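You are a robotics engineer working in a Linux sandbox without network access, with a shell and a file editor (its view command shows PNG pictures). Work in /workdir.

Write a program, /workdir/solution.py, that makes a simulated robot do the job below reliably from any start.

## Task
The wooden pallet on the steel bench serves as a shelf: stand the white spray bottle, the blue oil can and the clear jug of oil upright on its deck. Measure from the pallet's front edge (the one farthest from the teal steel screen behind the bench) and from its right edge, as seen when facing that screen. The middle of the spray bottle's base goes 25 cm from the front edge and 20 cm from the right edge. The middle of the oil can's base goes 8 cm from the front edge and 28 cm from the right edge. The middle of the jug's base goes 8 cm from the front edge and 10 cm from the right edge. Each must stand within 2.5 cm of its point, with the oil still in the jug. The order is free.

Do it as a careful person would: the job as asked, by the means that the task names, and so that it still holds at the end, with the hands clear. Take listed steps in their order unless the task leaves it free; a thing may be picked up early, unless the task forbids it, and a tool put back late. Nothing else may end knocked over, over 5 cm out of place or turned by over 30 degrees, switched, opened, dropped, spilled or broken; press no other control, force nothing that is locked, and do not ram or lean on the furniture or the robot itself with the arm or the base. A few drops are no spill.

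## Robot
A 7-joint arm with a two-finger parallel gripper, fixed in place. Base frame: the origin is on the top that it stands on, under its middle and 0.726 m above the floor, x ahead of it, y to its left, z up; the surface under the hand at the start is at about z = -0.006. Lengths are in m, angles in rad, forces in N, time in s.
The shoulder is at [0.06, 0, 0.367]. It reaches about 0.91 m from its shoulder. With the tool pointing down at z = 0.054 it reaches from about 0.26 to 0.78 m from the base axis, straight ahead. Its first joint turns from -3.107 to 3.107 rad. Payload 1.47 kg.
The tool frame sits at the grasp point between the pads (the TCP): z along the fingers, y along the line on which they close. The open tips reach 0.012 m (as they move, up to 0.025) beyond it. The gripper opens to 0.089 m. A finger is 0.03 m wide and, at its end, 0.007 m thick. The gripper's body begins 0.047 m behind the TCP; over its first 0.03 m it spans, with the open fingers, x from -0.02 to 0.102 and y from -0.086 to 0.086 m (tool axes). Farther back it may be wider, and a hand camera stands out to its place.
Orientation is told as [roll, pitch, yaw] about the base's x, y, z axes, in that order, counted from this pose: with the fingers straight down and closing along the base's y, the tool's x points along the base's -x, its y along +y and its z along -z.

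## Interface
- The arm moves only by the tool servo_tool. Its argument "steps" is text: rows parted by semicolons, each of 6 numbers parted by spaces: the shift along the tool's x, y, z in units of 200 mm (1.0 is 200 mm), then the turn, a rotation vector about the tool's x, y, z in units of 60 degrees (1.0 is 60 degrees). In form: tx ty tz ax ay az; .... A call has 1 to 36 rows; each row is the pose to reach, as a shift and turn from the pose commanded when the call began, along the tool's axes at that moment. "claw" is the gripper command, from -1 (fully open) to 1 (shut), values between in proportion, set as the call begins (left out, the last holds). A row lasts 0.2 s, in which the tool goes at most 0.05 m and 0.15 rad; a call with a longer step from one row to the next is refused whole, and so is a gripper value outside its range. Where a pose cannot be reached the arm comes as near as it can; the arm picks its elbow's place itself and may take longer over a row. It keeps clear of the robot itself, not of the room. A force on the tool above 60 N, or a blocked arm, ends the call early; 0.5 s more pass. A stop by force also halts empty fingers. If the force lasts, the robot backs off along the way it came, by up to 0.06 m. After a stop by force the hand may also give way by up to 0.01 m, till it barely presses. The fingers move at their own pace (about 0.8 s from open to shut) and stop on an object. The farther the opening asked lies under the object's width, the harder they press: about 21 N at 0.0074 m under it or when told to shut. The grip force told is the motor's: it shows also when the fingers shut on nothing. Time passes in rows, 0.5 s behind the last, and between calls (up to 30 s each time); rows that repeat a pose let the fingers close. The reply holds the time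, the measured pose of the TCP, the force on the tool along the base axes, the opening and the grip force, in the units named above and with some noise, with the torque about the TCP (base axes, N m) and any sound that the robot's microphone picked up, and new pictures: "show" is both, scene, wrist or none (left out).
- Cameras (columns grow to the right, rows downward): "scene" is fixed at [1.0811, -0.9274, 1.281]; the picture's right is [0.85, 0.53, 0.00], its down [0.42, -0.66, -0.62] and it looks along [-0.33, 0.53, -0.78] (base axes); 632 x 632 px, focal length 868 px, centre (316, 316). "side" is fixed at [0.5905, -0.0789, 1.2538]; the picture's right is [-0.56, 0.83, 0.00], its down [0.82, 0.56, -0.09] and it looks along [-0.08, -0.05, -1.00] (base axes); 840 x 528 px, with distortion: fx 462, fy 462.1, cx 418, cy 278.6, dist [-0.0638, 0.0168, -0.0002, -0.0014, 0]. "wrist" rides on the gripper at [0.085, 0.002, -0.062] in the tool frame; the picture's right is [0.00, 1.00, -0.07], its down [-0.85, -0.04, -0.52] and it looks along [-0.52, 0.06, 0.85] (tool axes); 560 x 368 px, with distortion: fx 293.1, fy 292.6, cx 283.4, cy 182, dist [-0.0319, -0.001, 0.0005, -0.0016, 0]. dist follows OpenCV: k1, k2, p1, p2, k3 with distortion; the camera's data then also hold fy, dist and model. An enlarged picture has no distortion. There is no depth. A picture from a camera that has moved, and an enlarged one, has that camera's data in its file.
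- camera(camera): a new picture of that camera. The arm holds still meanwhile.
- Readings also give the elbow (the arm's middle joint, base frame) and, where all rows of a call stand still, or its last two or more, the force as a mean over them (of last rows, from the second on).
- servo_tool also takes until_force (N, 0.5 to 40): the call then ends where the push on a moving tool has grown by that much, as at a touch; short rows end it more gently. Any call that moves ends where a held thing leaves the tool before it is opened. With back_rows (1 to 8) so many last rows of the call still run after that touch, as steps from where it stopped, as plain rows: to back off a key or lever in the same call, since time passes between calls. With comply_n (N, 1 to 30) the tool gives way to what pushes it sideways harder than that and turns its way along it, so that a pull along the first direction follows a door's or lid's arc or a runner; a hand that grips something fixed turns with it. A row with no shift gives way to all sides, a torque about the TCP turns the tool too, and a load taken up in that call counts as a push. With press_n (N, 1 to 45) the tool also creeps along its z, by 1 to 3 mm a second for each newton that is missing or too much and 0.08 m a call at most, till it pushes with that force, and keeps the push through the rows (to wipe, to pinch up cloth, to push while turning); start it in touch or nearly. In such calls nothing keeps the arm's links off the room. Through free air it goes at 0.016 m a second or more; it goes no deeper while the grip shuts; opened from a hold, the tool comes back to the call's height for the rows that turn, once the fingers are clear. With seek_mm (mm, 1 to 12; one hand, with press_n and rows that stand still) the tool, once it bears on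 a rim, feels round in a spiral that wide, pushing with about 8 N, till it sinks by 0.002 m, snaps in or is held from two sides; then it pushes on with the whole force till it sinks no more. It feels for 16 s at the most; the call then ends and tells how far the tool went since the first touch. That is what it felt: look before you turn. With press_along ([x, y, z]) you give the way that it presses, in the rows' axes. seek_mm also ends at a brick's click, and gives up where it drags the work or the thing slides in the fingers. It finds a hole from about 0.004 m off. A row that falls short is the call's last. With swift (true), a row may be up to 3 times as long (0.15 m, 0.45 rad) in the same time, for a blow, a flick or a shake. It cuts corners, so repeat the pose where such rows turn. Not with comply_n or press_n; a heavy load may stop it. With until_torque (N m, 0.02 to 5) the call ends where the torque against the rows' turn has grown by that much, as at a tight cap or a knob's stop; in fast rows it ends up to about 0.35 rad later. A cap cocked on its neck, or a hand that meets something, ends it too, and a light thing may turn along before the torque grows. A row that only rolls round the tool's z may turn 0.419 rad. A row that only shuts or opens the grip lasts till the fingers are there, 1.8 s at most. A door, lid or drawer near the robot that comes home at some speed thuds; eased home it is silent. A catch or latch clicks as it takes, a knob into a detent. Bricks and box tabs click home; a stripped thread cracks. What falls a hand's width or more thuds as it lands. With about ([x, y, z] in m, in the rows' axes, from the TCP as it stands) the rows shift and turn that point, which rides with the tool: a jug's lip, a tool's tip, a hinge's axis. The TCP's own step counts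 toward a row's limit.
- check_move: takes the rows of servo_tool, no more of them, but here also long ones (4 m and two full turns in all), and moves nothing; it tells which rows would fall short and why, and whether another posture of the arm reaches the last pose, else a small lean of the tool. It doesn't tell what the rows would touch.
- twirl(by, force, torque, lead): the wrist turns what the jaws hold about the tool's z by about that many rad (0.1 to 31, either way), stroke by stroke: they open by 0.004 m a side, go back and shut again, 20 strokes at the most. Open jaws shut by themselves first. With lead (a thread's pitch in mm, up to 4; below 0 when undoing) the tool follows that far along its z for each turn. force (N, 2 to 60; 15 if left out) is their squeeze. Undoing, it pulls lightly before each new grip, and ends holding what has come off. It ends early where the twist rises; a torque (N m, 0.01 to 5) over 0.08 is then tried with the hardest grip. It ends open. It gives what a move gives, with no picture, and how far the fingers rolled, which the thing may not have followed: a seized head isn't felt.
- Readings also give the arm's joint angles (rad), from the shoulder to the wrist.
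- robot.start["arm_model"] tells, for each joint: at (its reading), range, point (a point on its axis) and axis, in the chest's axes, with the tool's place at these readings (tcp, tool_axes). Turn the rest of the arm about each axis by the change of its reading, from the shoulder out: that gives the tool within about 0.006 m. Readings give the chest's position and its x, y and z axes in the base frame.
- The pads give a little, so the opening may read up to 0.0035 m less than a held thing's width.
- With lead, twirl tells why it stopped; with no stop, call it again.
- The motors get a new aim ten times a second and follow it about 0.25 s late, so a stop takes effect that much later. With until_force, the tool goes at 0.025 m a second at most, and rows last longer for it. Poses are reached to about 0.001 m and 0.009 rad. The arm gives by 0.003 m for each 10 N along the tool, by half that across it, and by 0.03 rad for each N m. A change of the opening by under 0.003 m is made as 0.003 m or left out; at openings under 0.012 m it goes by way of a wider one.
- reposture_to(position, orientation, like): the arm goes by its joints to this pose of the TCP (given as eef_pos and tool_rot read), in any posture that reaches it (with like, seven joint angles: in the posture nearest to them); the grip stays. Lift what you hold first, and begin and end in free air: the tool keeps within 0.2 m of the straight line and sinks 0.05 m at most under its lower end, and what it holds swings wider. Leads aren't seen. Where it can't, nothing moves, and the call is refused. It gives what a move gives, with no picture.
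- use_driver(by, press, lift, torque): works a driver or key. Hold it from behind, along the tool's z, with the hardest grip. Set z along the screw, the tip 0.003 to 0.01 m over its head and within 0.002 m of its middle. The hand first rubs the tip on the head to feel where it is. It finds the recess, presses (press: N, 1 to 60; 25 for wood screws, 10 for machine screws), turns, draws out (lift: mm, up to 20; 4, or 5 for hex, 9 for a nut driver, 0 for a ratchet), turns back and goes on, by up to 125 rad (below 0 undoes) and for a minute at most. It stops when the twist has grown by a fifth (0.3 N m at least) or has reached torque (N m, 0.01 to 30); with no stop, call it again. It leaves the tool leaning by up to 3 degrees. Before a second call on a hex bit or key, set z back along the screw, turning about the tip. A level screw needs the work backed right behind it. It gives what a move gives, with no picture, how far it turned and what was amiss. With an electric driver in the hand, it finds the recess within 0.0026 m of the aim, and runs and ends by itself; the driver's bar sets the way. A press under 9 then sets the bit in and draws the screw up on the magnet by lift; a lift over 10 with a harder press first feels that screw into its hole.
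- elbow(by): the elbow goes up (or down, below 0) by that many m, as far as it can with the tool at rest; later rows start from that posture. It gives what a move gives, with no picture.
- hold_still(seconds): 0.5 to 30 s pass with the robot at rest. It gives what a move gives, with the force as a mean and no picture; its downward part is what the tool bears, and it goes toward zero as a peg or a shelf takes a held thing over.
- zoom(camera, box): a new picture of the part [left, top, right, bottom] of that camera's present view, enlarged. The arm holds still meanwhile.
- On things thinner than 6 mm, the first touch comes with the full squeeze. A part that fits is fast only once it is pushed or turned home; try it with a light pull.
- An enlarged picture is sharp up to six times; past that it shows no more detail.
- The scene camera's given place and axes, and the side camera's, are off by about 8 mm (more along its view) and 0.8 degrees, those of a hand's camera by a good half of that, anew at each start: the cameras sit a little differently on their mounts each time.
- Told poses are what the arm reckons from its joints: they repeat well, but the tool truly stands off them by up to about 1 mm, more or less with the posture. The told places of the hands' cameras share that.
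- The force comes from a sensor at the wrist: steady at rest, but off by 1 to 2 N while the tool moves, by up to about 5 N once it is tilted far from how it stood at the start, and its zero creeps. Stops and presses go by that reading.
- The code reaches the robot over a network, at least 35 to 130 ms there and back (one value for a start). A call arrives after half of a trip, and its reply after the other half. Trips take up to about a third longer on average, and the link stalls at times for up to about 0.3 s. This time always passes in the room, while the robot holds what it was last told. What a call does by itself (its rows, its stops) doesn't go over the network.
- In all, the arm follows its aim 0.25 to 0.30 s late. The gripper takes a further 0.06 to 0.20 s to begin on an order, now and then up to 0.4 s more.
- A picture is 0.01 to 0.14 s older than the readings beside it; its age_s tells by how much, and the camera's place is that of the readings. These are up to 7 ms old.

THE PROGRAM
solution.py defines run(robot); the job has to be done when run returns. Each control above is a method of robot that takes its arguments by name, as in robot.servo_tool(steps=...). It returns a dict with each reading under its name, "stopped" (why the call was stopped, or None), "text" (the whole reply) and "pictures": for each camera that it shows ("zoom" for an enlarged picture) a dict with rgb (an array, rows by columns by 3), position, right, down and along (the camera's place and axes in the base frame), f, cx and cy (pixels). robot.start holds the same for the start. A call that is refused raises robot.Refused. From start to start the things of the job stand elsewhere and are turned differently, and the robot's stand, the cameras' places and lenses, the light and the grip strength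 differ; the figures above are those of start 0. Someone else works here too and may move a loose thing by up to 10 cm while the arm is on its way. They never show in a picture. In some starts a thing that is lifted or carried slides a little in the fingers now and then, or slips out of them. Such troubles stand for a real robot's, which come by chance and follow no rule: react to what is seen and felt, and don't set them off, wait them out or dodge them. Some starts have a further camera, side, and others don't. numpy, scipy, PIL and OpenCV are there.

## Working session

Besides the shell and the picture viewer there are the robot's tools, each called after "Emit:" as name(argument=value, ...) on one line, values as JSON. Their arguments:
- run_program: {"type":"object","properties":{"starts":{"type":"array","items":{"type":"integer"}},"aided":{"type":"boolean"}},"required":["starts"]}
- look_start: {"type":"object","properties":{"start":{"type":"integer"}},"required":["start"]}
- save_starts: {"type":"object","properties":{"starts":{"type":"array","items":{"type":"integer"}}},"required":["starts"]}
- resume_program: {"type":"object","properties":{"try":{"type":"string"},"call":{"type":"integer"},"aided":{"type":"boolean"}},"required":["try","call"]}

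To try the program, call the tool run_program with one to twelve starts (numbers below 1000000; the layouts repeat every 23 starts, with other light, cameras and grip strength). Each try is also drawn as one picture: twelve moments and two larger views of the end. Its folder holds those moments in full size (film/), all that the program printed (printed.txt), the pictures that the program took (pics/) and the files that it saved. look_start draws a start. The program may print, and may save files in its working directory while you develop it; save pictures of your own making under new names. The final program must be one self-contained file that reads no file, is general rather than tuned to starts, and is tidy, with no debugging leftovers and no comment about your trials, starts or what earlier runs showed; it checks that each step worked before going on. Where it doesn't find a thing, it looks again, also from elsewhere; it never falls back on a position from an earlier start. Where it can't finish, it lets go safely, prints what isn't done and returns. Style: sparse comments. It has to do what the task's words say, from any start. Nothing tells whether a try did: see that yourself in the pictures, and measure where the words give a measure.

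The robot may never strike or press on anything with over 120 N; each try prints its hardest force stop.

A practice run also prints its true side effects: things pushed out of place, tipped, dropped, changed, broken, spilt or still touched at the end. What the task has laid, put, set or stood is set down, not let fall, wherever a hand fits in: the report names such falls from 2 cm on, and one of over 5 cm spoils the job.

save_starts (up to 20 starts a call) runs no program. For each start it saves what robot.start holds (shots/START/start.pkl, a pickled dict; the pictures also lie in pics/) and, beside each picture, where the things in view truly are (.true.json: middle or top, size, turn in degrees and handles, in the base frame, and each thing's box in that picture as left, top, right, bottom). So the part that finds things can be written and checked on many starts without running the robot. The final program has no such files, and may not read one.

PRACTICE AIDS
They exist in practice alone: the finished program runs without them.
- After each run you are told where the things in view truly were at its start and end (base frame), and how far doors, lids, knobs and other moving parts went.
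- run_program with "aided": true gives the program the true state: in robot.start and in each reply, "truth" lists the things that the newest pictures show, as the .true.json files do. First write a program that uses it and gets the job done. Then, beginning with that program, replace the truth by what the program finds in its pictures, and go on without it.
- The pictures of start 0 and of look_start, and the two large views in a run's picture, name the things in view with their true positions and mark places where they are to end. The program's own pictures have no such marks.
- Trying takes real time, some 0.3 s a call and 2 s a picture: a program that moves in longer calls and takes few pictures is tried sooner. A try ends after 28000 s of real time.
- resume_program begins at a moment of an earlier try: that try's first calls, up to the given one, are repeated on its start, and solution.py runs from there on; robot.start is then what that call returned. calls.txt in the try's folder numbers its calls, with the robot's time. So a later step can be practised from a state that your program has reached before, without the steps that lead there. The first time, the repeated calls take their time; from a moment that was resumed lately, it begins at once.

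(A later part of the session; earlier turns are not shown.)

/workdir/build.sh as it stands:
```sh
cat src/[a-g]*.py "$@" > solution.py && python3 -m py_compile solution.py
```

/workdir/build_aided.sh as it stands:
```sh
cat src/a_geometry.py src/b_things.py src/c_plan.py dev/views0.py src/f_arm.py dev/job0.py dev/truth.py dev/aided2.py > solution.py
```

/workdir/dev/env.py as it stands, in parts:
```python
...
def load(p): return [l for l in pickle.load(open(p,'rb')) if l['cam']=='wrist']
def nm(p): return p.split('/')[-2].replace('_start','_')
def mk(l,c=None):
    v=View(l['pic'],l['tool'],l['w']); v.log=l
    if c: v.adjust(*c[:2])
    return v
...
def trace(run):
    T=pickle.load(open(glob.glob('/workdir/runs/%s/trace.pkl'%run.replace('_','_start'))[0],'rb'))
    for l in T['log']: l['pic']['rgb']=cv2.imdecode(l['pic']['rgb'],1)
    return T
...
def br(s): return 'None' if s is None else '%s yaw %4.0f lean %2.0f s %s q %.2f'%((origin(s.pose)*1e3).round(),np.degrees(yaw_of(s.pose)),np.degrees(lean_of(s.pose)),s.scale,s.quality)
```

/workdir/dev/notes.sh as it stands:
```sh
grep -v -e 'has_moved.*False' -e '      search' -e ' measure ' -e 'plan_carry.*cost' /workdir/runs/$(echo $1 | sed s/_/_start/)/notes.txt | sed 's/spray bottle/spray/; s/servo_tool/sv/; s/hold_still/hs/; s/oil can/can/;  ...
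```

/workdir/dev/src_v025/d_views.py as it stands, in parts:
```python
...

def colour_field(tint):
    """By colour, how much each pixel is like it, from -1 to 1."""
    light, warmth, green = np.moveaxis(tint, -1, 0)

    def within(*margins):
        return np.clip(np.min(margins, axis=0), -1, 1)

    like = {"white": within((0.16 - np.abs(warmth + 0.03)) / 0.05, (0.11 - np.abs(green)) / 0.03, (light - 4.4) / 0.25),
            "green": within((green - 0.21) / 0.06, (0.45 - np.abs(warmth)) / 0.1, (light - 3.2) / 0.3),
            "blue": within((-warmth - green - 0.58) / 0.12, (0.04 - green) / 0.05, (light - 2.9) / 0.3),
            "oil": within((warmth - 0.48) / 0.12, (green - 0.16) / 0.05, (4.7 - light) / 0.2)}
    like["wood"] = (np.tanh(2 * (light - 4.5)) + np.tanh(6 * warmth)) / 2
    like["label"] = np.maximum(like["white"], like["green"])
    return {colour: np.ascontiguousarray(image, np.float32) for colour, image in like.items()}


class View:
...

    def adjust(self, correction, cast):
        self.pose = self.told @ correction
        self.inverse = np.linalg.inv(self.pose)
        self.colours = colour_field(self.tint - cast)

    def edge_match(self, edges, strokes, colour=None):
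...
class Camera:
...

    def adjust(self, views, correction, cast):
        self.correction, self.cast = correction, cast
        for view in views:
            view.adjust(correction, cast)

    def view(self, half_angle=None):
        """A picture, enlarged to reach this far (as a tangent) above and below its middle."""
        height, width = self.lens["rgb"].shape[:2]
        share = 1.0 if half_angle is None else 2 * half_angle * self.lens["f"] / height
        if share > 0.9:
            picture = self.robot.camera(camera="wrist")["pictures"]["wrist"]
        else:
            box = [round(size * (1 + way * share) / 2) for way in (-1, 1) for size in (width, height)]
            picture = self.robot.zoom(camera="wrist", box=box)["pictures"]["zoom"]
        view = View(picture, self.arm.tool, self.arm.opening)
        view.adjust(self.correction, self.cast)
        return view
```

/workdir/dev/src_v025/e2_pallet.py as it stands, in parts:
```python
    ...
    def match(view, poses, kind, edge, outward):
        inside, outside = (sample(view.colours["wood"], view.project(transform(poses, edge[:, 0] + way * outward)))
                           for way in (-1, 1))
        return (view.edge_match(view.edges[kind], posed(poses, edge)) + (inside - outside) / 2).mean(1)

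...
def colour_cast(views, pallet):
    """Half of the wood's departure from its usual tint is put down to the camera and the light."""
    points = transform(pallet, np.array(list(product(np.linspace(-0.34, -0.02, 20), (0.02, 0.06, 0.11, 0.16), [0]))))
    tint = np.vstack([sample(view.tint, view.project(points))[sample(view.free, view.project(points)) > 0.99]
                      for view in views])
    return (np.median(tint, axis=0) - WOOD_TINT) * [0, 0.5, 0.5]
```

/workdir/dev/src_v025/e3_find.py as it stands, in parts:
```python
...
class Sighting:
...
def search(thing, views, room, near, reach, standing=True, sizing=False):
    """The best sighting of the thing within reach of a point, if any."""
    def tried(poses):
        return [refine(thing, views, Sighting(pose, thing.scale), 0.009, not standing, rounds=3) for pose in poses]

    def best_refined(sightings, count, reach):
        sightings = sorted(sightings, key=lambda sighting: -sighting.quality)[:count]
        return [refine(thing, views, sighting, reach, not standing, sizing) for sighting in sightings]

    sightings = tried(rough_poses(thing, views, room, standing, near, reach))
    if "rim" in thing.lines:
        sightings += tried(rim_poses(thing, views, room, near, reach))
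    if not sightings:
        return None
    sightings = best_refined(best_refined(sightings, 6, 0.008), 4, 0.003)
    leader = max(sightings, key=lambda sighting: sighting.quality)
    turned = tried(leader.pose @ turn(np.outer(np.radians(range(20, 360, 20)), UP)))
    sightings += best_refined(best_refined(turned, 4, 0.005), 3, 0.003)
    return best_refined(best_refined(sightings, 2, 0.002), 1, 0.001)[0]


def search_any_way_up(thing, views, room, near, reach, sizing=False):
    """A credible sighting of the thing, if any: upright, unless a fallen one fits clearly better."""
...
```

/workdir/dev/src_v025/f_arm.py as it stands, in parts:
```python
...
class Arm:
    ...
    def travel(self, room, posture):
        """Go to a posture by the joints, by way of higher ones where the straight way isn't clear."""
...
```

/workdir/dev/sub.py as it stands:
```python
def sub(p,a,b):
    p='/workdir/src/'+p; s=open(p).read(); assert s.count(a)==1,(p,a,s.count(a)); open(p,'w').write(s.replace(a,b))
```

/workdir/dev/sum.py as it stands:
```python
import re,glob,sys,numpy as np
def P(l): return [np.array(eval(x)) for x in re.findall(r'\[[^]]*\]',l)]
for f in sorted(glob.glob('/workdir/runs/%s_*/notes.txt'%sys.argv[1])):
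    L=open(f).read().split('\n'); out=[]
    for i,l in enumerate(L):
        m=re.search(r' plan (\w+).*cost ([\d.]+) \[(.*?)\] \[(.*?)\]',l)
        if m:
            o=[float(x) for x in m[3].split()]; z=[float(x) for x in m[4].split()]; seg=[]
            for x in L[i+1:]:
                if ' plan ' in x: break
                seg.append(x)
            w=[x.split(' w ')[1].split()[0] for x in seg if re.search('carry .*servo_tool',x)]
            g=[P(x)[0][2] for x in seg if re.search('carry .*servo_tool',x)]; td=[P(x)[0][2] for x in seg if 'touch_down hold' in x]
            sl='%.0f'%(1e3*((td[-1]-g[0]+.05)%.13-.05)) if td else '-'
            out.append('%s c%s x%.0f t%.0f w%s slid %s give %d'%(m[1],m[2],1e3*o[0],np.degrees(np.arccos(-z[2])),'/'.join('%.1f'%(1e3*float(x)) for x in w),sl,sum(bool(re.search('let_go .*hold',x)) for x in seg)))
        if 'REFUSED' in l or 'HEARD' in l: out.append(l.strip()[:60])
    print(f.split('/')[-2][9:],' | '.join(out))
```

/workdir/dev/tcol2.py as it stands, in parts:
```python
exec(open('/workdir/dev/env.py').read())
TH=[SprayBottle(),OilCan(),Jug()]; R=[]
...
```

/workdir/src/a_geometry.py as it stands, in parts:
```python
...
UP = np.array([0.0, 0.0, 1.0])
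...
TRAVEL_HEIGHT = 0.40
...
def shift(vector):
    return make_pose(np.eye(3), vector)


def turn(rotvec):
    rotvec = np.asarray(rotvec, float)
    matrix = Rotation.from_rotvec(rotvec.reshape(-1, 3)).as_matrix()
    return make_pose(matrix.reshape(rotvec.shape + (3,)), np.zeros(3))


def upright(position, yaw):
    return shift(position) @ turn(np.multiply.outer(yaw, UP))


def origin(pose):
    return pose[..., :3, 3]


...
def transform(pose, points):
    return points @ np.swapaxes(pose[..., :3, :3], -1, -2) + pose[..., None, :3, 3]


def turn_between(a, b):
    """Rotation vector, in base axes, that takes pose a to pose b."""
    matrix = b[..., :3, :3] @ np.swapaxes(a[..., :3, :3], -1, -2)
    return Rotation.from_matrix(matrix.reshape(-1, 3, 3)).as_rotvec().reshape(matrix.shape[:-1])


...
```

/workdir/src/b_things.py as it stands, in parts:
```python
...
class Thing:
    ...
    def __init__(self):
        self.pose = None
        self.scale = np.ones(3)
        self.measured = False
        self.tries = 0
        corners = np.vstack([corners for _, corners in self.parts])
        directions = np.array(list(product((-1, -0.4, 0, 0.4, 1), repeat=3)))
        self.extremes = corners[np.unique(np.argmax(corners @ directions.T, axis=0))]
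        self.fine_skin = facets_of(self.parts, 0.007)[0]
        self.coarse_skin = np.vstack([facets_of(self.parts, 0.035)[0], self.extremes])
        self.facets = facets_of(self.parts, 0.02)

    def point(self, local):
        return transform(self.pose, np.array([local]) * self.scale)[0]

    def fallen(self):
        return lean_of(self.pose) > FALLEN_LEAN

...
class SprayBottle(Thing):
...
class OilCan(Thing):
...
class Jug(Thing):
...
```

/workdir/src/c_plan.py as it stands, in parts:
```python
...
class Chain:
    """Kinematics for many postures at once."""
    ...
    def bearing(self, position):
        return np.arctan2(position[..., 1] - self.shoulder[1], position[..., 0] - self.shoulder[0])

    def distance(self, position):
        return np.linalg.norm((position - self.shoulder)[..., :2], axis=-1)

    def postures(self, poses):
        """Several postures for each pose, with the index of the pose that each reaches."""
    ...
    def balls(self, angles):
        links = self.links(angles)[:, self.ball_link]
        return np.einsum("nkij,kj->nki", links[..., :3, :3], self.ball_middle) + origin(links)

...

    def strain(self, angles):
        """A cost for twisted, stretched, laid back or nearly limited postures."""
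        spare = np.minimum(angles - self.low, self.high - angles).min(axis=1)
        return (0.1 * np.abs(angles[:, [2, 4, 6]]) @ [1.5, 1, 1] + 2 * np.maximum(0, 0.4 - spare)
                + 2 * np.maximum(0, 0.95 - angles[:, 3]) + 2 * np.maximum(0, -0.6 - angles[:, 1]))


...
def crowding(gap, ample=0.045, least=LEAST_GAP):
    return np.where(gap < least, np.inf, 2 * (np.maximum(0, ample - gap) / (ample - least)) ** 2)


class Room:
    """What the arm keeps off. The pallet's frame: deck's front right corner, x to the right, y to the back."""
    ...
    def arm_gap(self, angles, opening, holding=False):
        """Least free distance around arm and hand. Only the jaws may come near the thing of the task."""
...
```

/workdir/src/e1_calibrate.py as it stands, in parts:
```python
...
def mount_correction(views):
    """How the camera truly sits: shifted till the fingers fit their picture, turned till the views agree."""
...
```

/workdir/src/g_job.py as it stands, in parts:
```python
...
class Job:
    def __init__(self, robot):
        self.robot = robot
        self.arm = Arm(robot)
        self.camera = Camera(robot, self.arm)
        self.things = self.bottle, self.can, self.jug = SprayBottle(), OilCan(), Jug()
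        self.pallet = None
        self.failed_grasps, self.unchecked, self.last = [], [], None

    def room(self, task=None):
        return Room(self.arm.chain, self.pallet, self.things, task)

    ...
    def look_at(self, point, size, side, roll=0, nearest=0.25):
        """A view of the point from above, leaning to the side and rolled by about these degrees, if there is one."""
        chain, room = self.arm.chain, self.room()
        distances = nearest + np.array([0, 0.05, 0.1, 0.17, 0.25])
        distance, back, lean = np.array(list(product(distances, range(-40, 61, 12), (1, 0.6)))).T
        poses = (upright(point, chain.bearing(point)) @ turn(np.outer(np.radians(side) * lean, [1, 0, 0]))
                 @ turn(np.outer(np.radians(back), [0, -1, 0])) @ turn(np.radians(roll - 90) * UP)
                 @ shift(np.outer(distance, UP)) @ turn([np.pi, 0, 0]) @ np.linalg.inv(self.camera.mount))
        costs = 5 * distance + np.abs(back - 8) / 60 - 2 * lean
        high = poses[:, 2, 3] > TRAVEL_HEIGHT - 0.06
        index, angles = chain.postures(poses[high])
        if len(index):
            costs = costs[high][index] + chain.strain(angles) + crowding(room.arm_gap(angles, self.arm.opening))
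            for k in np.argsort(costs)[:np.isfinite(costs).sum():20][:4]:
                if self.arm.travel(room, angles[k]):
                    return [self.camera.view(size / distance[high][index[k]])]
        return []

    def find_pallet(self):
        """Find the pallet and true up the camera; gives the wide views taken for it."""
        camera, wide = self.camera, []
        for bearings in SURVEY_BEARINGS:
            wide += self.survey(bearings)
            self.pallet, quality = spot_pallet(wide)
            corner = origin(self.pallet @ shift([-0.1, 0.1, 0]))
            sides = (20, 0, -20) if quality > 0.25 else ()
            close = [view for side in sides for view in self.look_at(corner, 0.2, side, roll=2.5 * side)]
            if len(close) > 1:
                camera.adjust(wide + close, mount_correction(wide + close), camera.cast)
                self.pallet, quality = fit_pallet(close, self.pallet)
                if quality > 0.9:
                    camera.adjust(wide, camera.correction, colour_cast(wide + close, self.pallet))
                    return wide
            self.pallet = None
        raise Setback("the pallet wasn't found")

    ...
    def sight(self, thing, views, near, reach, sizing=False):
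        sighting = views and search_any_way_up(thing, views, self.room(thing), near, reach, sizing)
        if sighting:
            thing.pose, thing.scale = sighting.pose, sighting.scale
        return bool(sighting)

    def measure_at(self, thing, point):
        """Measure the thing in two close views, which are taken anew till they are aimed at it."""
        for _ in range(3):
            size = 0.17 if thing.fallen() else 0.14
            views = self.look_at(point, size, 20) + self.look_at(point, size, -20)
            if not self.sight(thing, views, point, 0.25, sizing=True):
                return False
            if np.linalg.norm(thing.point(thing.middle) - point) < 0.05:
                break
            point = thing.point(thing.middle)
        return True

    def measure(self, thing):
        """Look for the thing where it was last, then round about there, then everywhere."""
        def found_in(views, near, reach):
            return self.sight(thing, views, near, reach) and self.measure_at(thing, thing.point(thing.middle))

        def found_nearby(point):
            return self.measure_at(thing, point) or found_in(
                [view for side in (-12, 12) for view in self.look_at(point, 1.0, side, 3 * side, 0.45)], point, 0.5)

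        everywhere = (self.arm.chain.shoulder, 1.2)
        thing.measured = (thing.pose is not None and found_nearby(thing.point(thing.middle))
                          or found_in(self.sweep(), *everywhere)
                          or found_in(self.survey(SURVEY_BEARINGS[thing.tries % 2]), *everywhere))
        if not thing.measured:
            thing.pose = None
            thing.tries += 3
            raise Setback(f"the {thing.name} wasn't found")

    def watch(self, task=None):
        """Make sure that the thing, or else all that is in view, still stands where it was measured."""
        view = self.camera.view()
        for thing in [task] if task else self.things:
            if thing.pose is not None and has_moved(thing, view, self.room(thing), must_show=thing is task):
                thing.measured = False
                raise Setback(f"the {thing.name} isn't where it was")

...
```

```bash
cd /workdir && python3 - <<'E'
exec(open('dev/sub.py').read())
sub('d_views.py','''def colour_field(tint):
    """By colour, how much each pixel is like it, from -1 to 1."""''','''def colour_field(tint, leniency):
    """By colour, how much each pixel is like it, from -1 to 1."""''')
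sub('d_views.py','np.clip(np.min(margins, axis=0), -1, 1)','np.clip(np.min(margins, axis=0) + leniency, -1, 1)')
sub('d_views.py','(-warmth - green - 0.58) / 0.12, (0.04 - green) / 0.05','(-warmth - green - 0.56) / 0.12, (0.11 - green) / 0.05')
sub('d_views.py','''    def adjust(self, correction, cast):
        self.pose = self.told @ correction
        self.inverse = np.linalg.inv(self.pose)
        self.colours = colour_field(self.tint - cast)
''','''    def adjust(self, correction, cast, leniency=0.0):
        self.pose = self.told @ correction
        self.inverse = np.linalg.inv(self.pose)
        self.colours = colour_field(self.tint - cast, leniency)
''')
sub('d_views.py','''    def adjust(self, views, correction, cast):
        self.correction, self.cast = correction, cast
        for view in views:
            view.adjust(correction, cast)
''','''    def adjust(self, views, leniency=0.0):
        for view in views:
            view.adjust(self.correction, self.cast, leniency)
''')
sub('d_views.py','''        view.adjust(self.correction, self.cast)
        return view''','''        self.adjust([view])
        return view''')
sub('g_job.py','''                camera.adjust(wide + close, mount_correction(wide + close), camera.cast)
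''','''                camera.correction = mount_correction(wide + close)
                camera.adjust(wide + close)
''')
sub('g_job.py','''                    camera.adjust(wide, camera.correction, colour_cast(wide + close, self.pallet))
''','''                    camera.cast = colour_cast(wide + close, self.pallet)
''')
sub('g_job.py','''        sighting = views and search_any_way_up(''','''        self.camera.adjust(views, thing.leniency)
        sighting = views and search_any_way_up(''')
sub('g_job.py','''            thing.tries += 3
''','''            thing.tries += 3
            thing.leniency += 0.8
''')
sub('g_job.py','''        for thing in [task] if task else self.things:
''','''        for thing in [task] if task else self.things:
            self.camera.adjust([view], thing.leniency)
''')
sub('b_things.py','''        self.tries = 0
''','''        self.tries = 0
        self.leniency = 0.0  # toward its colours
''')
sub('e3_find.py','''    if "rim" in thing.lines:
''','''    if thing.pose is not None and standing != thing.fallen():
        sightings += tried([thing.pose])
    if "rim" in thing.lines:
''')
E
cat > dev/tre.py <<'E'
# replay all 2-view measurements of traced runs with the present code and compare with what was logged
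exec(open('/workdir/dev/env.py').read())
TH=[SprayBottle(),OilCan(),Jug()]
def replay(run,names,len_=0,cast=0,most=99):
    T=trace(run); L=T['log']; ch=Chain(T['start']); k=8; n=0
    while k+2<len(L) and n<most:
        l=L[k]; t=[t for t in TH if l['tag']=='measure '+t.name]
        if not t or L[k+1]['tag']!=l['tag']: k+=1; continue
        t=t[0]
        for x,(p,s) in zip(TH,l['things']): x.pose,x.scale=p,s
        if t.name in names and t.pose is not None:
            V=[mk(x) for x in L[k:k+2]]
            for v in V: v.adjust(T['cal'][0],T['cal'][1]+cast,len_)
            s=search_any_way_up(t,V,Room(ch,T['cal'][2],TH,t),t.point(t.middle),.25,True); was=L[k+2]['things'][TH.index(t)][0]; n+=1
            print(run,k,t.name,br(s),'| logged', 'unchanged' if was is t.pose else was is not None and s is not None and '%.0f mm %.0f deg'%(1e3*np.linalg.norm(origin(was)-origin(s.pose)),np.degrees(np.linalg.norm(turn_between(was,s.pose)))),flush=True)
        k+=2
exec(sys.argv[1])
E
export OMP_NUM_THREADS=1; python3 dev/tre.py "replay('026_2307',['oil can'],most=3); print('no colour at all'); replay('026_2307',['oil can','spray bottle'],-9,most=2); print('lenient'); replay('026_2307',['oil can','spray bottle'],1.6,most=3)"; grep -l "isn't where" runs/*/printed.txt
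```

```text
026_2307 10 oil can [433. 532.  -3.] yaw  -47 lean  0 s [0.93 1.   0.93] q 0.95 | logged unchanged
026_2307 12 oil can [433. 532.  -3.] yaw  -48 lean  0 s [0.93 1.01 0.93] q 0.81 | logged 1 mm 1 deg
026_2307 14 oil can [433. 532.  -3.] yaw  -47 lean  0 s [0.93 1.   0.93] q 0.95 | logged unchanged
no colour at all
026_2307 8 spray bottle [377. 212.  -3.] yaw -129 lean  0 s [1.   0.99 1.  ] q 0.68 | logged 0 mm 0 deg
026_2307 10 oil can [433. 532.  -3.] yaw  -47 lean  0 s [0.93 1.   0.93] q 0.79 | logged unchanged
lenient
026_2307 8 spray bottle [377. 212.  -3.] yaw -129 lean  0 s [1.   0.99 1.  ] q 0.95 | logged 0 mm 0 deg
026_2307 10 oil can [433. 532.  -3.] yaw  -47 lean  0 s [0.93 1.   0.93] q 0.95 | logged unchanged
026_2307 12 oil can [433. 532.  -3.] yaw  -48 lean  0 s [0.93 1.01 0.93] q 0.75 | logged 1 mm 1 deg
runs/014_start6/printed.txt
runs/015_start1001/printed.txt
runs/015_start1006/printed.txt
runs/018_start1014/printed.txt
runs/021_start1016/printed.txt
runs/023_start1013/printed.txt
```

```bash
cd /workdir && python3 - <<'E'
import re,glob,numpy as np,collections
Q=collections.defaultdict(list)
for f in sorted(glob.glob('runs/*/notes.txt')):
    n=f.split('/')[1].replace('_start','_')
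    if n<'015': continue
    prev=None
    for l in open(f):
        m=re.match(r' *([\d.]+)( +)(spot_pallet|fit_pallet|search \w+).*#(\d+) .* q ([\d.]+)',l)
        if m:
            if m[3].startswith('search') and len(m[2])>4: continue
            key=(m[3],'first' if m[4]=='8' else 'later')
            if prev==(m[1],m[3]): Q[key][-1]=max(Q[key][-1],(float(m[5]),n,m[4]))
            else: Q[key].append((float(m[5]),n,m[4]))
            prev=(m[1],m[3])
for k,v in Q.items(): v.sort(); print(k,len(v),'median',v[len(v)//2][0],*['%.2f@%s#%s'%x for x in v[:6]])
E
python3 dev/sum.py 026
```

```text
('spot_pallet', 'later') 49 median 0.53 0.43@021_1021#5 0.44@021_1018#5 0.45@018_1009#5 0.46@018_1014#5 0.46@019_1014#5 0.46@020_1014#5
('fit_pallet', 'first') 49 median 1.53 1.29@021_1018#8 1.31@021_1021#8 1.33@026_2306#8 1.35@018_1012#8 1.36@026_2310#8 1.39@018_1009#8
('search spray', 'first') 49 median 1.05 0.05@022_1041#8 0.08@026_2306#8 0.10@015_1000#8 0.22@021_1021#8 0.47@022_1029#8 0.77@015_1006#8
('search oil', 'first') 49 median 0.63 0.52@021_1022#8 0.53@025_1036#8 0.54@015_1001#8 0.54@021_1021#8 0.55@026_2308#8 0.56@026_2304#8
('search jug', 'first') 49 median 0.53 0.28@026_2305#8 0.42@026_2304#8 0.43@026_2308#8 0.45@021_1017#8 0.45@025_1036#8 0.45@026_2311#8
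('search spray', 'later') 181 median 0.95 0.24@022_1029#10 0.41@015_1003#19 0.41@018_1014#28 0.71@015_1006#10 0.72@022_1029#14 0.74@015_1003#35
('search oil', 'later') 181 median 0.82 0.58@022_1029#47 0.58@026_2307#27 0.60@026_2307#55 0.62@016_1003#61 0.62@022_1029#38 0.63@021_1022#24
('search jug', 'later') 112 median 0.55 0.36@026_2305#14 0.43@026_2300#14 0.43@026_2311#14 0.44@026_2304#14 0.46@021_1022#29 0.46@022_1025#34
2300 spray c1.30 x2 t88 w31.9/31.9 slid -0 give 5 | oil c2.11 x58 t60 w3.6/3.1 slid 0 give 1 | jug c1.01 x5 t13 w6.0/6.0 slid -0 give 0
2302 spray c2.81 x1 t78 w32.4/32.4 slid -1 give 5 | oil c7.41 x-12 t10 w8.4/8.4 slid 0 give 0 | oil c1.85 x62 t70 w3.6/3.6 slid -0 give 1 | jug c0.38 x5 t4 w5.6/5.6 slid -0 give 0
2303 spray c1.63 x2 t88 w31.9/31.9 slid -0 give 5 | oil c2.81 x60 t50 w3.6/3.6 slid -0 give 1 | jug c1.17 x5 t4 w6.1/6.1 slid -0 give 0
2304 spray c1.77 x3 t88 w32.4/32.4 slid 0 give 5 | oil c2.62 x66 t50 w4.0/4.0 slid 1 give 1 | jug c1.69 x-15 t25 w7.2/7.2 slid -0 give 0
2305 87.3   REFUSED reposture_to it found no way there; nothing m | 97.7   REFUSED reposture_to it found no way there; nothing m | spray c1.79 x3 t88 w32.5/32.5 slid -1 give 5 | oil c2.49 x63 t50 w3.5/3.5 slid -0 give 1 | jug c1.38 x5 t25 w7.2/7.2 slid -1 give 0
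2306 spray c2.01 x2 t88 w32.0/32.0 slid 10 give 6 | spray c0.79 x3 t88 w32.4/32.4 slid 0 give 5 | oil c7.86 x-10 t10 w8.4/8.4 slid -0 give 0 | oil c2.91 x61 t70 w3.2/3.2 slid 6 give 1 | jug c1.06 x5 t13 w6.0/6.0 slid -0 give 0
2307 spray c2.34 x2 t78 w32.0/32.0 slid 5 give 5 | jug c1.84 x5 t13 w6.5/6.1 slid -0 give 0
2308 spray c1.96 x2 t78 w32.0/32.0 slid 6 give 6 | oil c7.58 x-12 t0 w9.2/9.2 slid 4 give 0 | oil c2.12 x66 t70 w3.6/3.6 slid -0 give 1 | jug c0.31 x5 t4 w5.9/5.6 slid 9 give 0
2309 spray c1.37 x2 t88 w32.0/32.0 slid 10 give 6 | spray c0.35 x3 t88 w32.4/32.4 slid -0 give 5 | oil c2.69 x58 t50 w3.5/3.5 slid -0 give 1 | jug c1.03 x-15 t13 w5.5/5.5 slid -0 give 0
2310 spray c1.48 x2 t88 w31.9/31.9 slid 10 give 6 | spray c0.49 x3 t88 w32.3/32.3 slid -0 give 5 | oil c12.05 x-14 t67 w12.1/11.7 slid 0 give 0 | oil c2.90 x65 t50 w4.0/4.0 slid 2 give 1 | jug c0.45 x5 t4 w5.5/5.5 slid 0 give 0
2311 spray c2.81 x3 t78 w32.4/32.4 slid -0 give 5 | oil c2.94 x62 t50 w3.6/3.6 slid 0 give 1 | jug c1.15 x5 t13 w6.0/6.0 slid -0 give 0
```

```bash
cd /workdir && export OMP_NUM_THREADS=1; python3 dev/tre.py "replay('022_1029',['spray bottle'],most=3); replay('026_2305',['jug'],most=1)
ims=[]
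for r,ks in (('022_1029',(8,9)),('026_2305',(12,13))):
    T=trace(r); ims.append(np.hstack([cv2.resize(T['log'][k]['pic']['rgb'][...,::-1],(560,368)) for k in ks]))
cv2.imwrite('v/a.png',np.vstack(ims))"; sh dev/notes.sh 026_2305 | sed -n 1,18p
```

```text
022_1029 8 spray bottle None | logged unchanged
022_1029 10 spray bottle [ 180. -163.   -3.] yaw  -96 lean  0 s [1. 1. 1.] q 0.75 | logged 0 mm 0 deg
022_1029 12 spray bottle [ 181. -164.   -3.] yaw  -96 lean  0 s [1.   1.02 1.  ] q 0.70 | logged 0 mm 0 deg
026_2305 12 jug [256.   9.  -7.] yaw -178 lean  0 s [0.98 0.99 0.98] q 0.36 | logged 0 mm 0 deg
 16.0 survey #5 -> 
 16.0 spot_pallet #5 -> [ 0.472 -0.192 0.125] yaw 180.0 q 0.53
 28.9 fit_pallet #8 -> [ 0.476 -0.195 0.123] yaw 179.6 q 1.57
 28.9 search spray #8 -> at [ 0.356 0.138 -0.007] yaw 180 lean 0 s [1. 1.] q 0.95
 28.9 search spray #8 -> at [ 0.355 0.136 -0.011] yaw 179 lean 0 s [1. 1.] q 0.99
 28.9 search can #8 -> at [ 0.718 -0.001 -0.007] yaw -88 lean 0 s [1. 1.] q 0.62
 28.9 search can #8 -> at [ 0.717 -0.002 -0.009] yaw -88 lean 1 s [1. 1.] q 0.63
 28.9 search jug #8 -> at [ 0.224 0.01 -0.007] yaw -131 lean 0 s [1. 1.] q 0.28
 58.9 search spray #10 -> at [ 0.356 0.137 -0.007] yaw 178 lean 0 s [0.99 1.01] q 0.95
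 58.9 search spray #10 -> at [ 0.355 0.137 -0.009] yaw 178 lean 0 s [1. 1.] q 0.97
 73.2 search can #12 -> at [ 0.718 -0.001 -0.007] yaw -88 lean 0 s [1. 0.99] q 0.92
 73.2 search can #12 -> at [ 0.717 -0.001 -0.008] yaw -88 lean 0 s [1. 1.] q 0.92
 87.3 REFUSED reposture_to it found no way there; nothing moved
 97.7 REFUSED reposture_to it found no way there; nothing moved
 109.6 search jug #14 -> at [ 0.256 0.009 -0.007] yaw -178 lean 0 s [0.98 0.99] q 0.36
 109.6 plan spray #14 -> cost 1.79 [ 0.003 -0.003 0.203] [-0.422 0.906 -0.035]
 121.9 approach spray sv [0.33, 0.1948, 0.1958] w 0.0887 g 0.0 F [-0.5, -0.9, 0.2] M [0.01, -0.03, 0.05]
 125.5 approach spray sv [0.3299, 0.1946, 0.1962] w 0.0452 g 0.0 F [-0.5, -0.7, 0.2] M [0.0, -0.02, 0.04]
```

View /workdir/v/a.png

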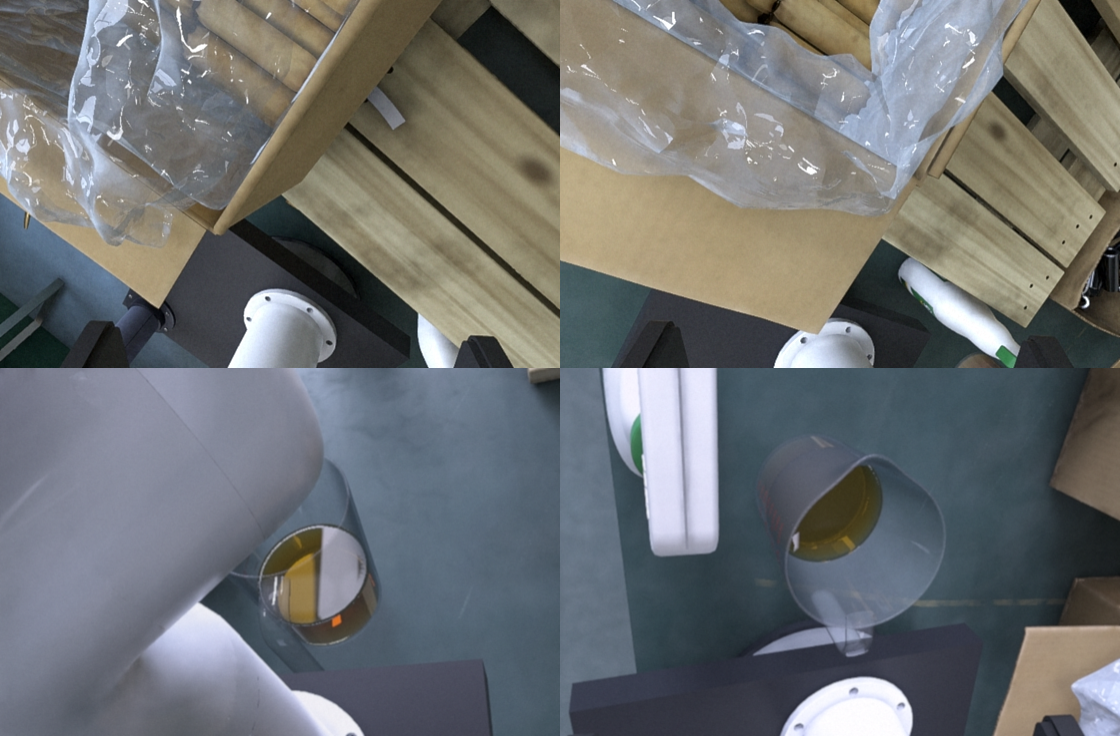

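```bash
cd /workdir && python3 - <<'E'
exec(open('dev/sub.py').read())
sub('c_plan.py','''    def strain(self, angles):
''','''    def blocking(self, angles, eyes, point):
        """How deep the arm reaches into the view from the eyes to what stands at the point."""
        rays = np.linspace(eyes, point, 8)[:, :, None]
        depth = self.ball_radius - np.linalg.norm(self.balls(angles) - rays, axis=-1)
        return (depth[..., self.ball_link < 5].max(axis=2).T + np.linspace(0.01, 0.1, 8)).max(axis=1).clip(0)

    def strain(self, angles):
''')
sub('g_job.py','''        poses = (upright(point, chain.bearing(point)) @ turn(np.outer(np.radians(side) * lean, [1, 0, 0]))
                 @ turn(np.outer(np.radians(back), [0, -1, 0])) @ turn(np.radians(roll - 90) * UP)
                 @ shift(np.outer(distance, UP)) @ turn([np.pi, 0, 0]) @ np.linalg.inv(self.camera.mount))
        costs = 5 * distance + np.abs(back - 8) / 60 - 2 * lean
        high = poses[:, 2, 3] > TRAVEL_HEIGHT - 0.06
        index, angles = chain.postures(poses[high])
        if len(index):
            costs = costs[high][index] + chain.strain(angles) + crowding(room.arm_gap(angles, self.arm.opening))
            for k in np.argsort(costs)[:np.isfinite(costs).sum():20][:4]:
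                if self.arm.travel(room, angles[k]):
                    return [self.camera.view(size / distance[high][index[k]])]
''','''        eyes = (upright(point, chain.bearing(point)) @ turn(np.outer(np.radians(side) * lean, [1, 0, 0]))
                @ turn(np.outer(np.radians(back), [0, -1, 0])) @ turn(np.radians(roll - 90) * UP)
                @ shift(np.outer(distance, UP)) @ turn([np.pi, 0, 0]))
        poses = eyes @ np.linalg.inv(self.camera.mount)
        costs = 5 * distance + np.abs(back - 8) / 60 - 2 * lean
        high = np.flatnonzero(poses[:, 2, 3] > TRAVEL_HEIGHT - 0.06)
        index, angles = chain.postures(poses[high])
        if len(index):
            index = high[index]
            costs = (costs[index] + chain.strain(angles) + crowding(room.arm_gap(angles, self.arm.opening))
                     + 40 * chain.blocking(angles, origin(eyes[index]), point))
            for k in np.argsort(costs)[:np.isfinite(costs).sum():20][:4]:
                if self.arm.travel(room, angles[k]):
                    return [self.camera.view(size / distance[index[k]])]
''')
sub('g_job.py','''            views = self.look_at(point, size, 20) + self.look_at(point, size, -20)
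            if not self.sight(thing, views, point, 0.25, sizing=True):
                return False
''','''            views = [view for side in self.viewpoints[0] for view in self.look_at(point, size, side)]
            if not self.sight(thing, views, point, 0.25, sizing=True):
                self.viewpoints.append(self.viewpoints.pop(0))
                return False
''')
sub('g_job.py','''        self.failed_grasps, self.unchecked''','''        self.viewpoints = [(20, -20), (30, -8), (8, -30), (14, -14)]
        self.failed_grasps, self.unchecked''')
E
cat > /tmp/t.py <<'E'
exec(open('/workdir/dev/env.py').read())
TH=[SprayBottle(),OilCan(),Jug()]; B=[]
for p in sorted(glob.glob('/workdir/runs/*/trace.pkl')):
    T=pickle.load(open(p,'rb'))
    if 'arm_model' not in T['start'] or 'chest axes' not in T['start']: continue
    ch=Chain(T['start'])
    for k,l in enumerate(T['log']):
        for t,(P,s) in zip(TH,l['things']):
            if l['tag']=='measure '+t.name and P is not None:
                B.append((round(float(ch.blocking(l['q'][None],np.array([l['pic']['position']]),transform(P,np.array([t.middle]))[0])[0]),3),nm(p),k,t.name))
B.sort(reverse=True); print(len(B),sum(b[0]>0 for b in B),B[:14])
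E
python3 /tmp/t.py
```

```text
1090 1 [(0.039, '026_2305', 12, 'jug'), (0.0, '026_2311', 32, 'oil can'), (0.0, '026_2311', 31, 'oil can'), (0.0, '026_2311', 30, 'spray bottle'), (0.0, '026_2311', 29, 'spray bottle'), (0.0, '026_2311', 28, 'jug'), (0.0, '026_2311', 27, 'jug'), (0.0, '026_2311', 23, 'oil can'), (0.0, '026_2311', 22, 'oil can'), (0.0, '026_2311', 18, 'spray bottle'), (0.0, '026_2311', 17, 'spray bottle'), (0.0, '026_2311', 13, 'jug'), (0.0, '026_2311', 12, 'jug'), (0.0, '026_2311', 11, 'oil can')]
```

```bash
cd /workdir && sh build.sh dev/trace.py && cp -r src dev/src_v027
```

```text
(no output)
```

Emit:
run_program(starts=[2307,2312,2313,2314,2315,2316,2317,2318,2319,2320,2321,2322])

```text
start 2307: the program ran to its end; ended at 294 s after 141 calls; force stops 0; side effects: none; picture: runs/027_start2307/film.png
truly, at the start (base frame, m): spray bottle middle [0.378, 0.214, 0.133], turned -129.0 degrees; front of the pallet top [0.855, 0.294, 0.128], turned -134.0 degrees; oil can middle [0.415, 0.55, 0.084], turned -47.0 degrees; oil jug middle [0.194, 0.202, 0.07], turned -118.0 degrees; flapped carton left flap middle [0.499, -0.134, 0.127], turned to 130.0 degrees (shut 0.0, open 130.0); flapped carton near flap middle [0.325, -0.089, 0.092], turned to 186.0 degrees (shut 0.0, open 186.0); crumpled plastic bag middle [0.419, -0.214, 0.12]; spray bottle trigger middle [0.401, 0.242, 0.223], turned to -0.0 degrees (shut 0.0, open 20.0); flapped carton right flap middle [0.339, -0.278, 0.105], turned to 178.0 degrees (shut 0.0, open 178.0); rusty steel sleeve middle [0.589, -0.007, 0.091], turned -170.0 degrees; steel sleeve middle [0.559, 0.008, 0.064], turned 35.0 degrees; steel sleeve middle [0.585, 0.025, 0.065],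 turned -19.0 degrees; flapped carton middle [0.425, -0.201, 0.048], turned -138.0 degrees; steel sleeve middle [0.545, 0.064, 0.052], turned 40.0 degrees; steel sleeve middle [0.618, 0.033, 0.088], turned 176.0 degrees; steel sleeve middle [0.602, -0.062, 0.05], turned -51.0 degrees
truly, at the end (base frame, m): spray bottle middle [0.892, 0.239, 0.263], turned 135.0 degrees; front of the pallet top [0.855, 0.294, 0.128], turned -134.0 degrees; oil can middle [0.814, 0.437, 0.214], turned -72.0 degrees; oil jug middle [0.679, 0.289, 0.2], turned 168.0 degrees; spray bottle trigger middle [0.918, 0.213, 0.353], turned to -0.0 degrees (shut 0.0, open 20.0); lined carton right flap middle [1.01, 0.405, 0.235], turned to 256.0 degrees (shut 0.0, open 256.0); paper wrapper middle [0.957, 0.54, 0.163], its own corners [[0.937, 0.495, 0.165], [0.991, 0.571, 0.165], [0.978, 0.586, 0.157], [0.917, 0.511, 0.158]], 29% lying open; paper wrapper middle [0.944, 0.55, 0.143], its own corners [[0.964, 0.595, 0.147], [0.908, 0.519, 0.147], [0.925, 0.503, 0.136], [0.984, 0.58, 0.138]], 30% lying open; lined carton near flap middle [0.93, 0.665, 0.273], turned to 186.0 degrees (shut 0.0, open 186.0); paper wrapper middle [0.981, 0.522, 0.164], its own corners [[1.002, 0.566, 0.169], [0.945, 0.49, 0.168], [0.96, 0.476, 0.156], [1.02, 0.551, 0.155]], 28% lying open; paper wrapper middle [0.993, 0.512, 0.143], its own corners [[1.013, 0.557, 0.147], [0.956, 0.481, 0.147], [0.974, 0.465, 0.136], [1.032, 0.542, 0.138]], 28% lying open; paper wrapper middle [1.029, 0.483, 0.164], its own corners [[1.009, 0.438, 0.166], [1.063, 0.515, 0.166], [1.05, 0.529, 0.158], [0.989, 0.454, 0.158]], 28% lying open; paper wrapper middle [1.019, 0.492, 0.143], its own corners [[0.998, 0.447, 0.149], [1.055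, 0.523, 0.148], [1.039, 0.537, 0.136], [0.98, 0.461, 0.136]], 29% lying open; loose paper wrapper middle [0.743, 0.526, 0.007], its own corners [[0.759, 0.574, 0.003], [0.708, 0.492, 0.002], [0.737, 0.474, -0.002], [0.788, 0.555, 0.0]], 38% lying open; paper wrapper middle [1.053, 0.465, 0.163], its own corners [[1.074, 0.51, 0.167], [1.018, 0.434, 0.166], [1.032, 0.42, 0.154], [1.092, 0.494, 0.155]], 29% lying open; paper wrapper middle [1.041, 0.475, 0.143], its own corners [[1.06, 0.521, 0.146], [1.003, 0.444, 0.146], [1.023, 0.427, 0.137], [1.08, 0.504, 0.139]], 29% lying open
truly, parts that move: flapped carton left flap turns from 0 (shut) to 130 (open) degrees: 130 at the start, 130 to 130 on the way, 130 at the end; flapped carton near flap turns from 0 (shut) to 186 (open) degrees: 186 at the start, 186 to 186 on the way, 186 at the end; spray bottle trigger turns from 0 (shut) to 20 (open) degrees: -0 at the start, -0 to -0 on the way, -0 at the end; flapped carton right flap turns from 0 (shut) to 178 (open) degrees: 178 at the start, 178 to 178 on the way, 178 at the end; lined carton right flap turns from 0 (shut) to 256 (open) degrees: 256 at the start, 256 to 256 on the way, 256 at the end; lined carton near flap turns from 0 (shut) to 186 (open) degrees: 186 at the start, 186 to 186 on the way, 186 at the end; small carton near flap turns from 0 (shut) to 172 (open) degrees: 172 at the start, 172 to 172 on the way, 172 at the end
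The spray bottle stands 2 mm from its point.
The oil can stands 3 mm from its point.
The jug stands 6 mm from its point.

start 2312: the program ran to its end; ended at 287 s after 133 calls; force stops 0; side effects: none; picture: runs/027_start2312/film.png
truly, at the start (base frame, m): spray bottle middle [0.527, 0.389, 0.134], turned -138.0 degrees; front of the pallet top [0.813, 0.173, 0.129], turned -138.0 degrees; oil can middle [0.513, 0.549, 0.095], turned -45.0 degrees; oil jug middle [0.409, 0.232, 0.072], turned -132.0 degrees; flapped carton left flap middle [0.428, -0.23, 0.128], turned to 130.0 degrees (shut 0.0, open 130.0); rusty steel sleeve middle [0.482, -0.083, 0.092], turned 180.0 degrees; steel sleeve middle [0.518, -0.049, 0.09], turned 166.0 degrees; steel sleeve middle [0.456, -0.063, 0.066], turned 24.0 degrees; steel sleeve middle [0.484, -0.051, 0.066], turned -29.0 degrees; flapped carton near flap middle [0.257, -0.173, 0.093], turned to 186.0 degrees (shut 0.0, open 186.0); crumpled plastic bag middle [0.342, -0.304, 0.122]; steel sleeve middle [0.452, -0.005, 0.053], turned 29.0 degrees; steel sleeve middle [0.525, -0.041, 0.068], turned -57.0 degrees; steel sleeve middle [0.567, -0.071, 0.08], turned -131.0 degrees; steel sleeve middle [0.506, -0.079, 0.053], turned -153.0 degrees; steel sleeve middle [0.485, -0.14, 0.052], turned -62.0 degrees
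truly, at the end (base frame, m): spray bottle middle [0.847, 0.115, 0.264], turned -155.0 degrees; front of the pallet top [0.813, 0.173, 0.129], turned -138.0 degrees; oil can middle [0.78, 0.322, 0.225], turned -71.0 degrees; oil jug middle [0.644, 0.167, 0.202], turned -149.0 degrees; spray bottle trigger middle [0.88, 0.13, 0.355], turned to -0.0 degrees (shut 0.0, open 20.0); lined carton near flap middle [0.914, 0.537, 0.274], turned to 186.0 degrees (shut 0.0, open 186.0); lined carton right flap middle [0.975, 0.273, 0.237], turned to 256.0 degrees (shut 0.0, open 256.0); paper wrapper middle [0.932, 0.41, 0.165], its own corners [[0.908, 0.367, 0.166], [0.968, 0.439, 0.166], [0.956, 0.455, 0.159], [0.89, 0.384, 0.159]], 29% lying open; paper wrapper middle [0.92, 0.421, 0.145], its own corners [[0.943, 0.465, 0.149], [0.881, 0.393, 0.148], [0.898, 0.376, 0.138], [0.961, 0.448, 0.139]], 30% lying open; paper wrapper middle [0.954, 0.391, 0.166], its own corners [[0.979, 0.434, 0.17], [0.917, 0.362, 0.17], [0.93, 0.347, 0.157], [0.995, 0.417, 0.157]], 28% lying open; paper wrapper middle [0.945, 0.398, 0.145], its own corners [[0.922, 0.355, 0.149], [0.984, 0.427, 0.149], [0.967, 0.443, 0.137], [0.904, 0.371, 0.139]], 29% lying open; paper wrapper middle [0.966, 0.38, 0.145], its own corners [[0.989, 0.424, 0.149], [0.927, 0.352, 0.149], [0.944, 0.335, 0.138], [1.007, 0.407, 0.139]], 28% lying open; paper wrapper middle [1.0, 0.349, 0.165], its own corners [[0.977, 0.305, 0.167], [1.036, 0.378, 0.167], [1.024, 0.393, 0.16], [0.958, 0.322, 0.16]], 28% lying open; paper wrapper middle [0.99, 0.358, 0.145], its own corners [[0.966, 0.315, 0.151], [1.028, 0.387, 0.15], [1.013, 0.402, 0.137], [0.949, 0.33, 0.138]], 29% lying open; loose paper wrapper middle [0.718, 0.412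, 0.009], its own corners [[0.736, 0.458, 0.004], [0.68, 0.38, 0.003], [0.708, 0.36, 0.0], [0.764, 0.438, 0.002]], 38% lying open; paper wrapper middle [1.022, 0.329, 0.165], its own corners [[1.046, 0.373, 0.169], [0.985, 0.3, 0.168], [0.998, 0.285, 0.155], [1.064, 0.355, 0.157]], 29% lying open
truly, parts that move: flapped carton left flap turns from 0 (shut) to 130 (open) degrees: 130 at the start, 130 to 130 on the way, 130 at the end; flapped carton near flap turns from 0 (shut) to 186 (open) degrees: 186 at the start, 186 to 186 on the way, 186 at the end; spray bottle trigger turns from 0 (shut) to 20 (open) degrees: -0 at the start, -0 to -0 on the way, -0 at the end; lined carton right flap turns from 0 (shut) to 256 (open) degrees: 256 at the start, 256 to 256 on the way, 256 at the end; lined carton near flap turns from 0 (shut) to 186 (open) degrees: 186 at the start, 186 to 186 on the way, 186 at the end; small carton near flap turns from 0 (shut) to 172 (open) degrees: 172 at the start, 172 to 172 on the way, 172 at the end
The spray bottle stands 1 mm from its point.
The oil can stands 1 mm from its point.
The jug stands 2 mm from its point.

start 2313: the program ran to its end; ended at 362 s after 161 calls; force stops 0; side effects: none; picture: runs/027_start2313/film.png
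truly, at the start (base frame, m): spray bottle middle [0.406, -0.47, 0.125], turned 135.0 degrees; front of the pallet top [0.066, -0.647, 0.12], turned 134.0 degrees; oil can middle [0.573, -0.579, 0.081], turned -142.0 degrees; oil jug middle [0.266, -0.333, 0.063], turned 138.0 degrees; steel sleeve middle [-0.188, -0.41, 0.081], turned 47.0 degrees; rusty steel sleeve middle [-0.201, -0.362, 0.083], turned 61.0 degrees; steel sleeve middle [-0.118, -0.372, 0.044], turned -90.0 degrees; steel sleeve middle [-0.163, -0.463, 0.066], turned -148.0 degrees; steel sleeve middle [-0.174, -0.379, 0.057], turned -148.0 degrees; steel sleeve middle [-0.171, -0.348, 0.057], turned -94.0 degrees; steel sleeve middle [-0.145, -0.484, 0.06], turned -94.0 degrees; steel sleeve middle [-0.185, -0.419, 0.059], turned -176.0 degrees; steel sleeve middle [-0.144, -0.418, 0.041], turned 85.0 degrees; steel sleeve middle [-0.231, -0.441, 0.071], turned 110.0 degrees; steel sleeve middle [-0.152, -0.391, 0.029], turned 176.0 degrees; steel sleeve middle [-0.209, -0.385, 0.044], turned 89.0 degrees
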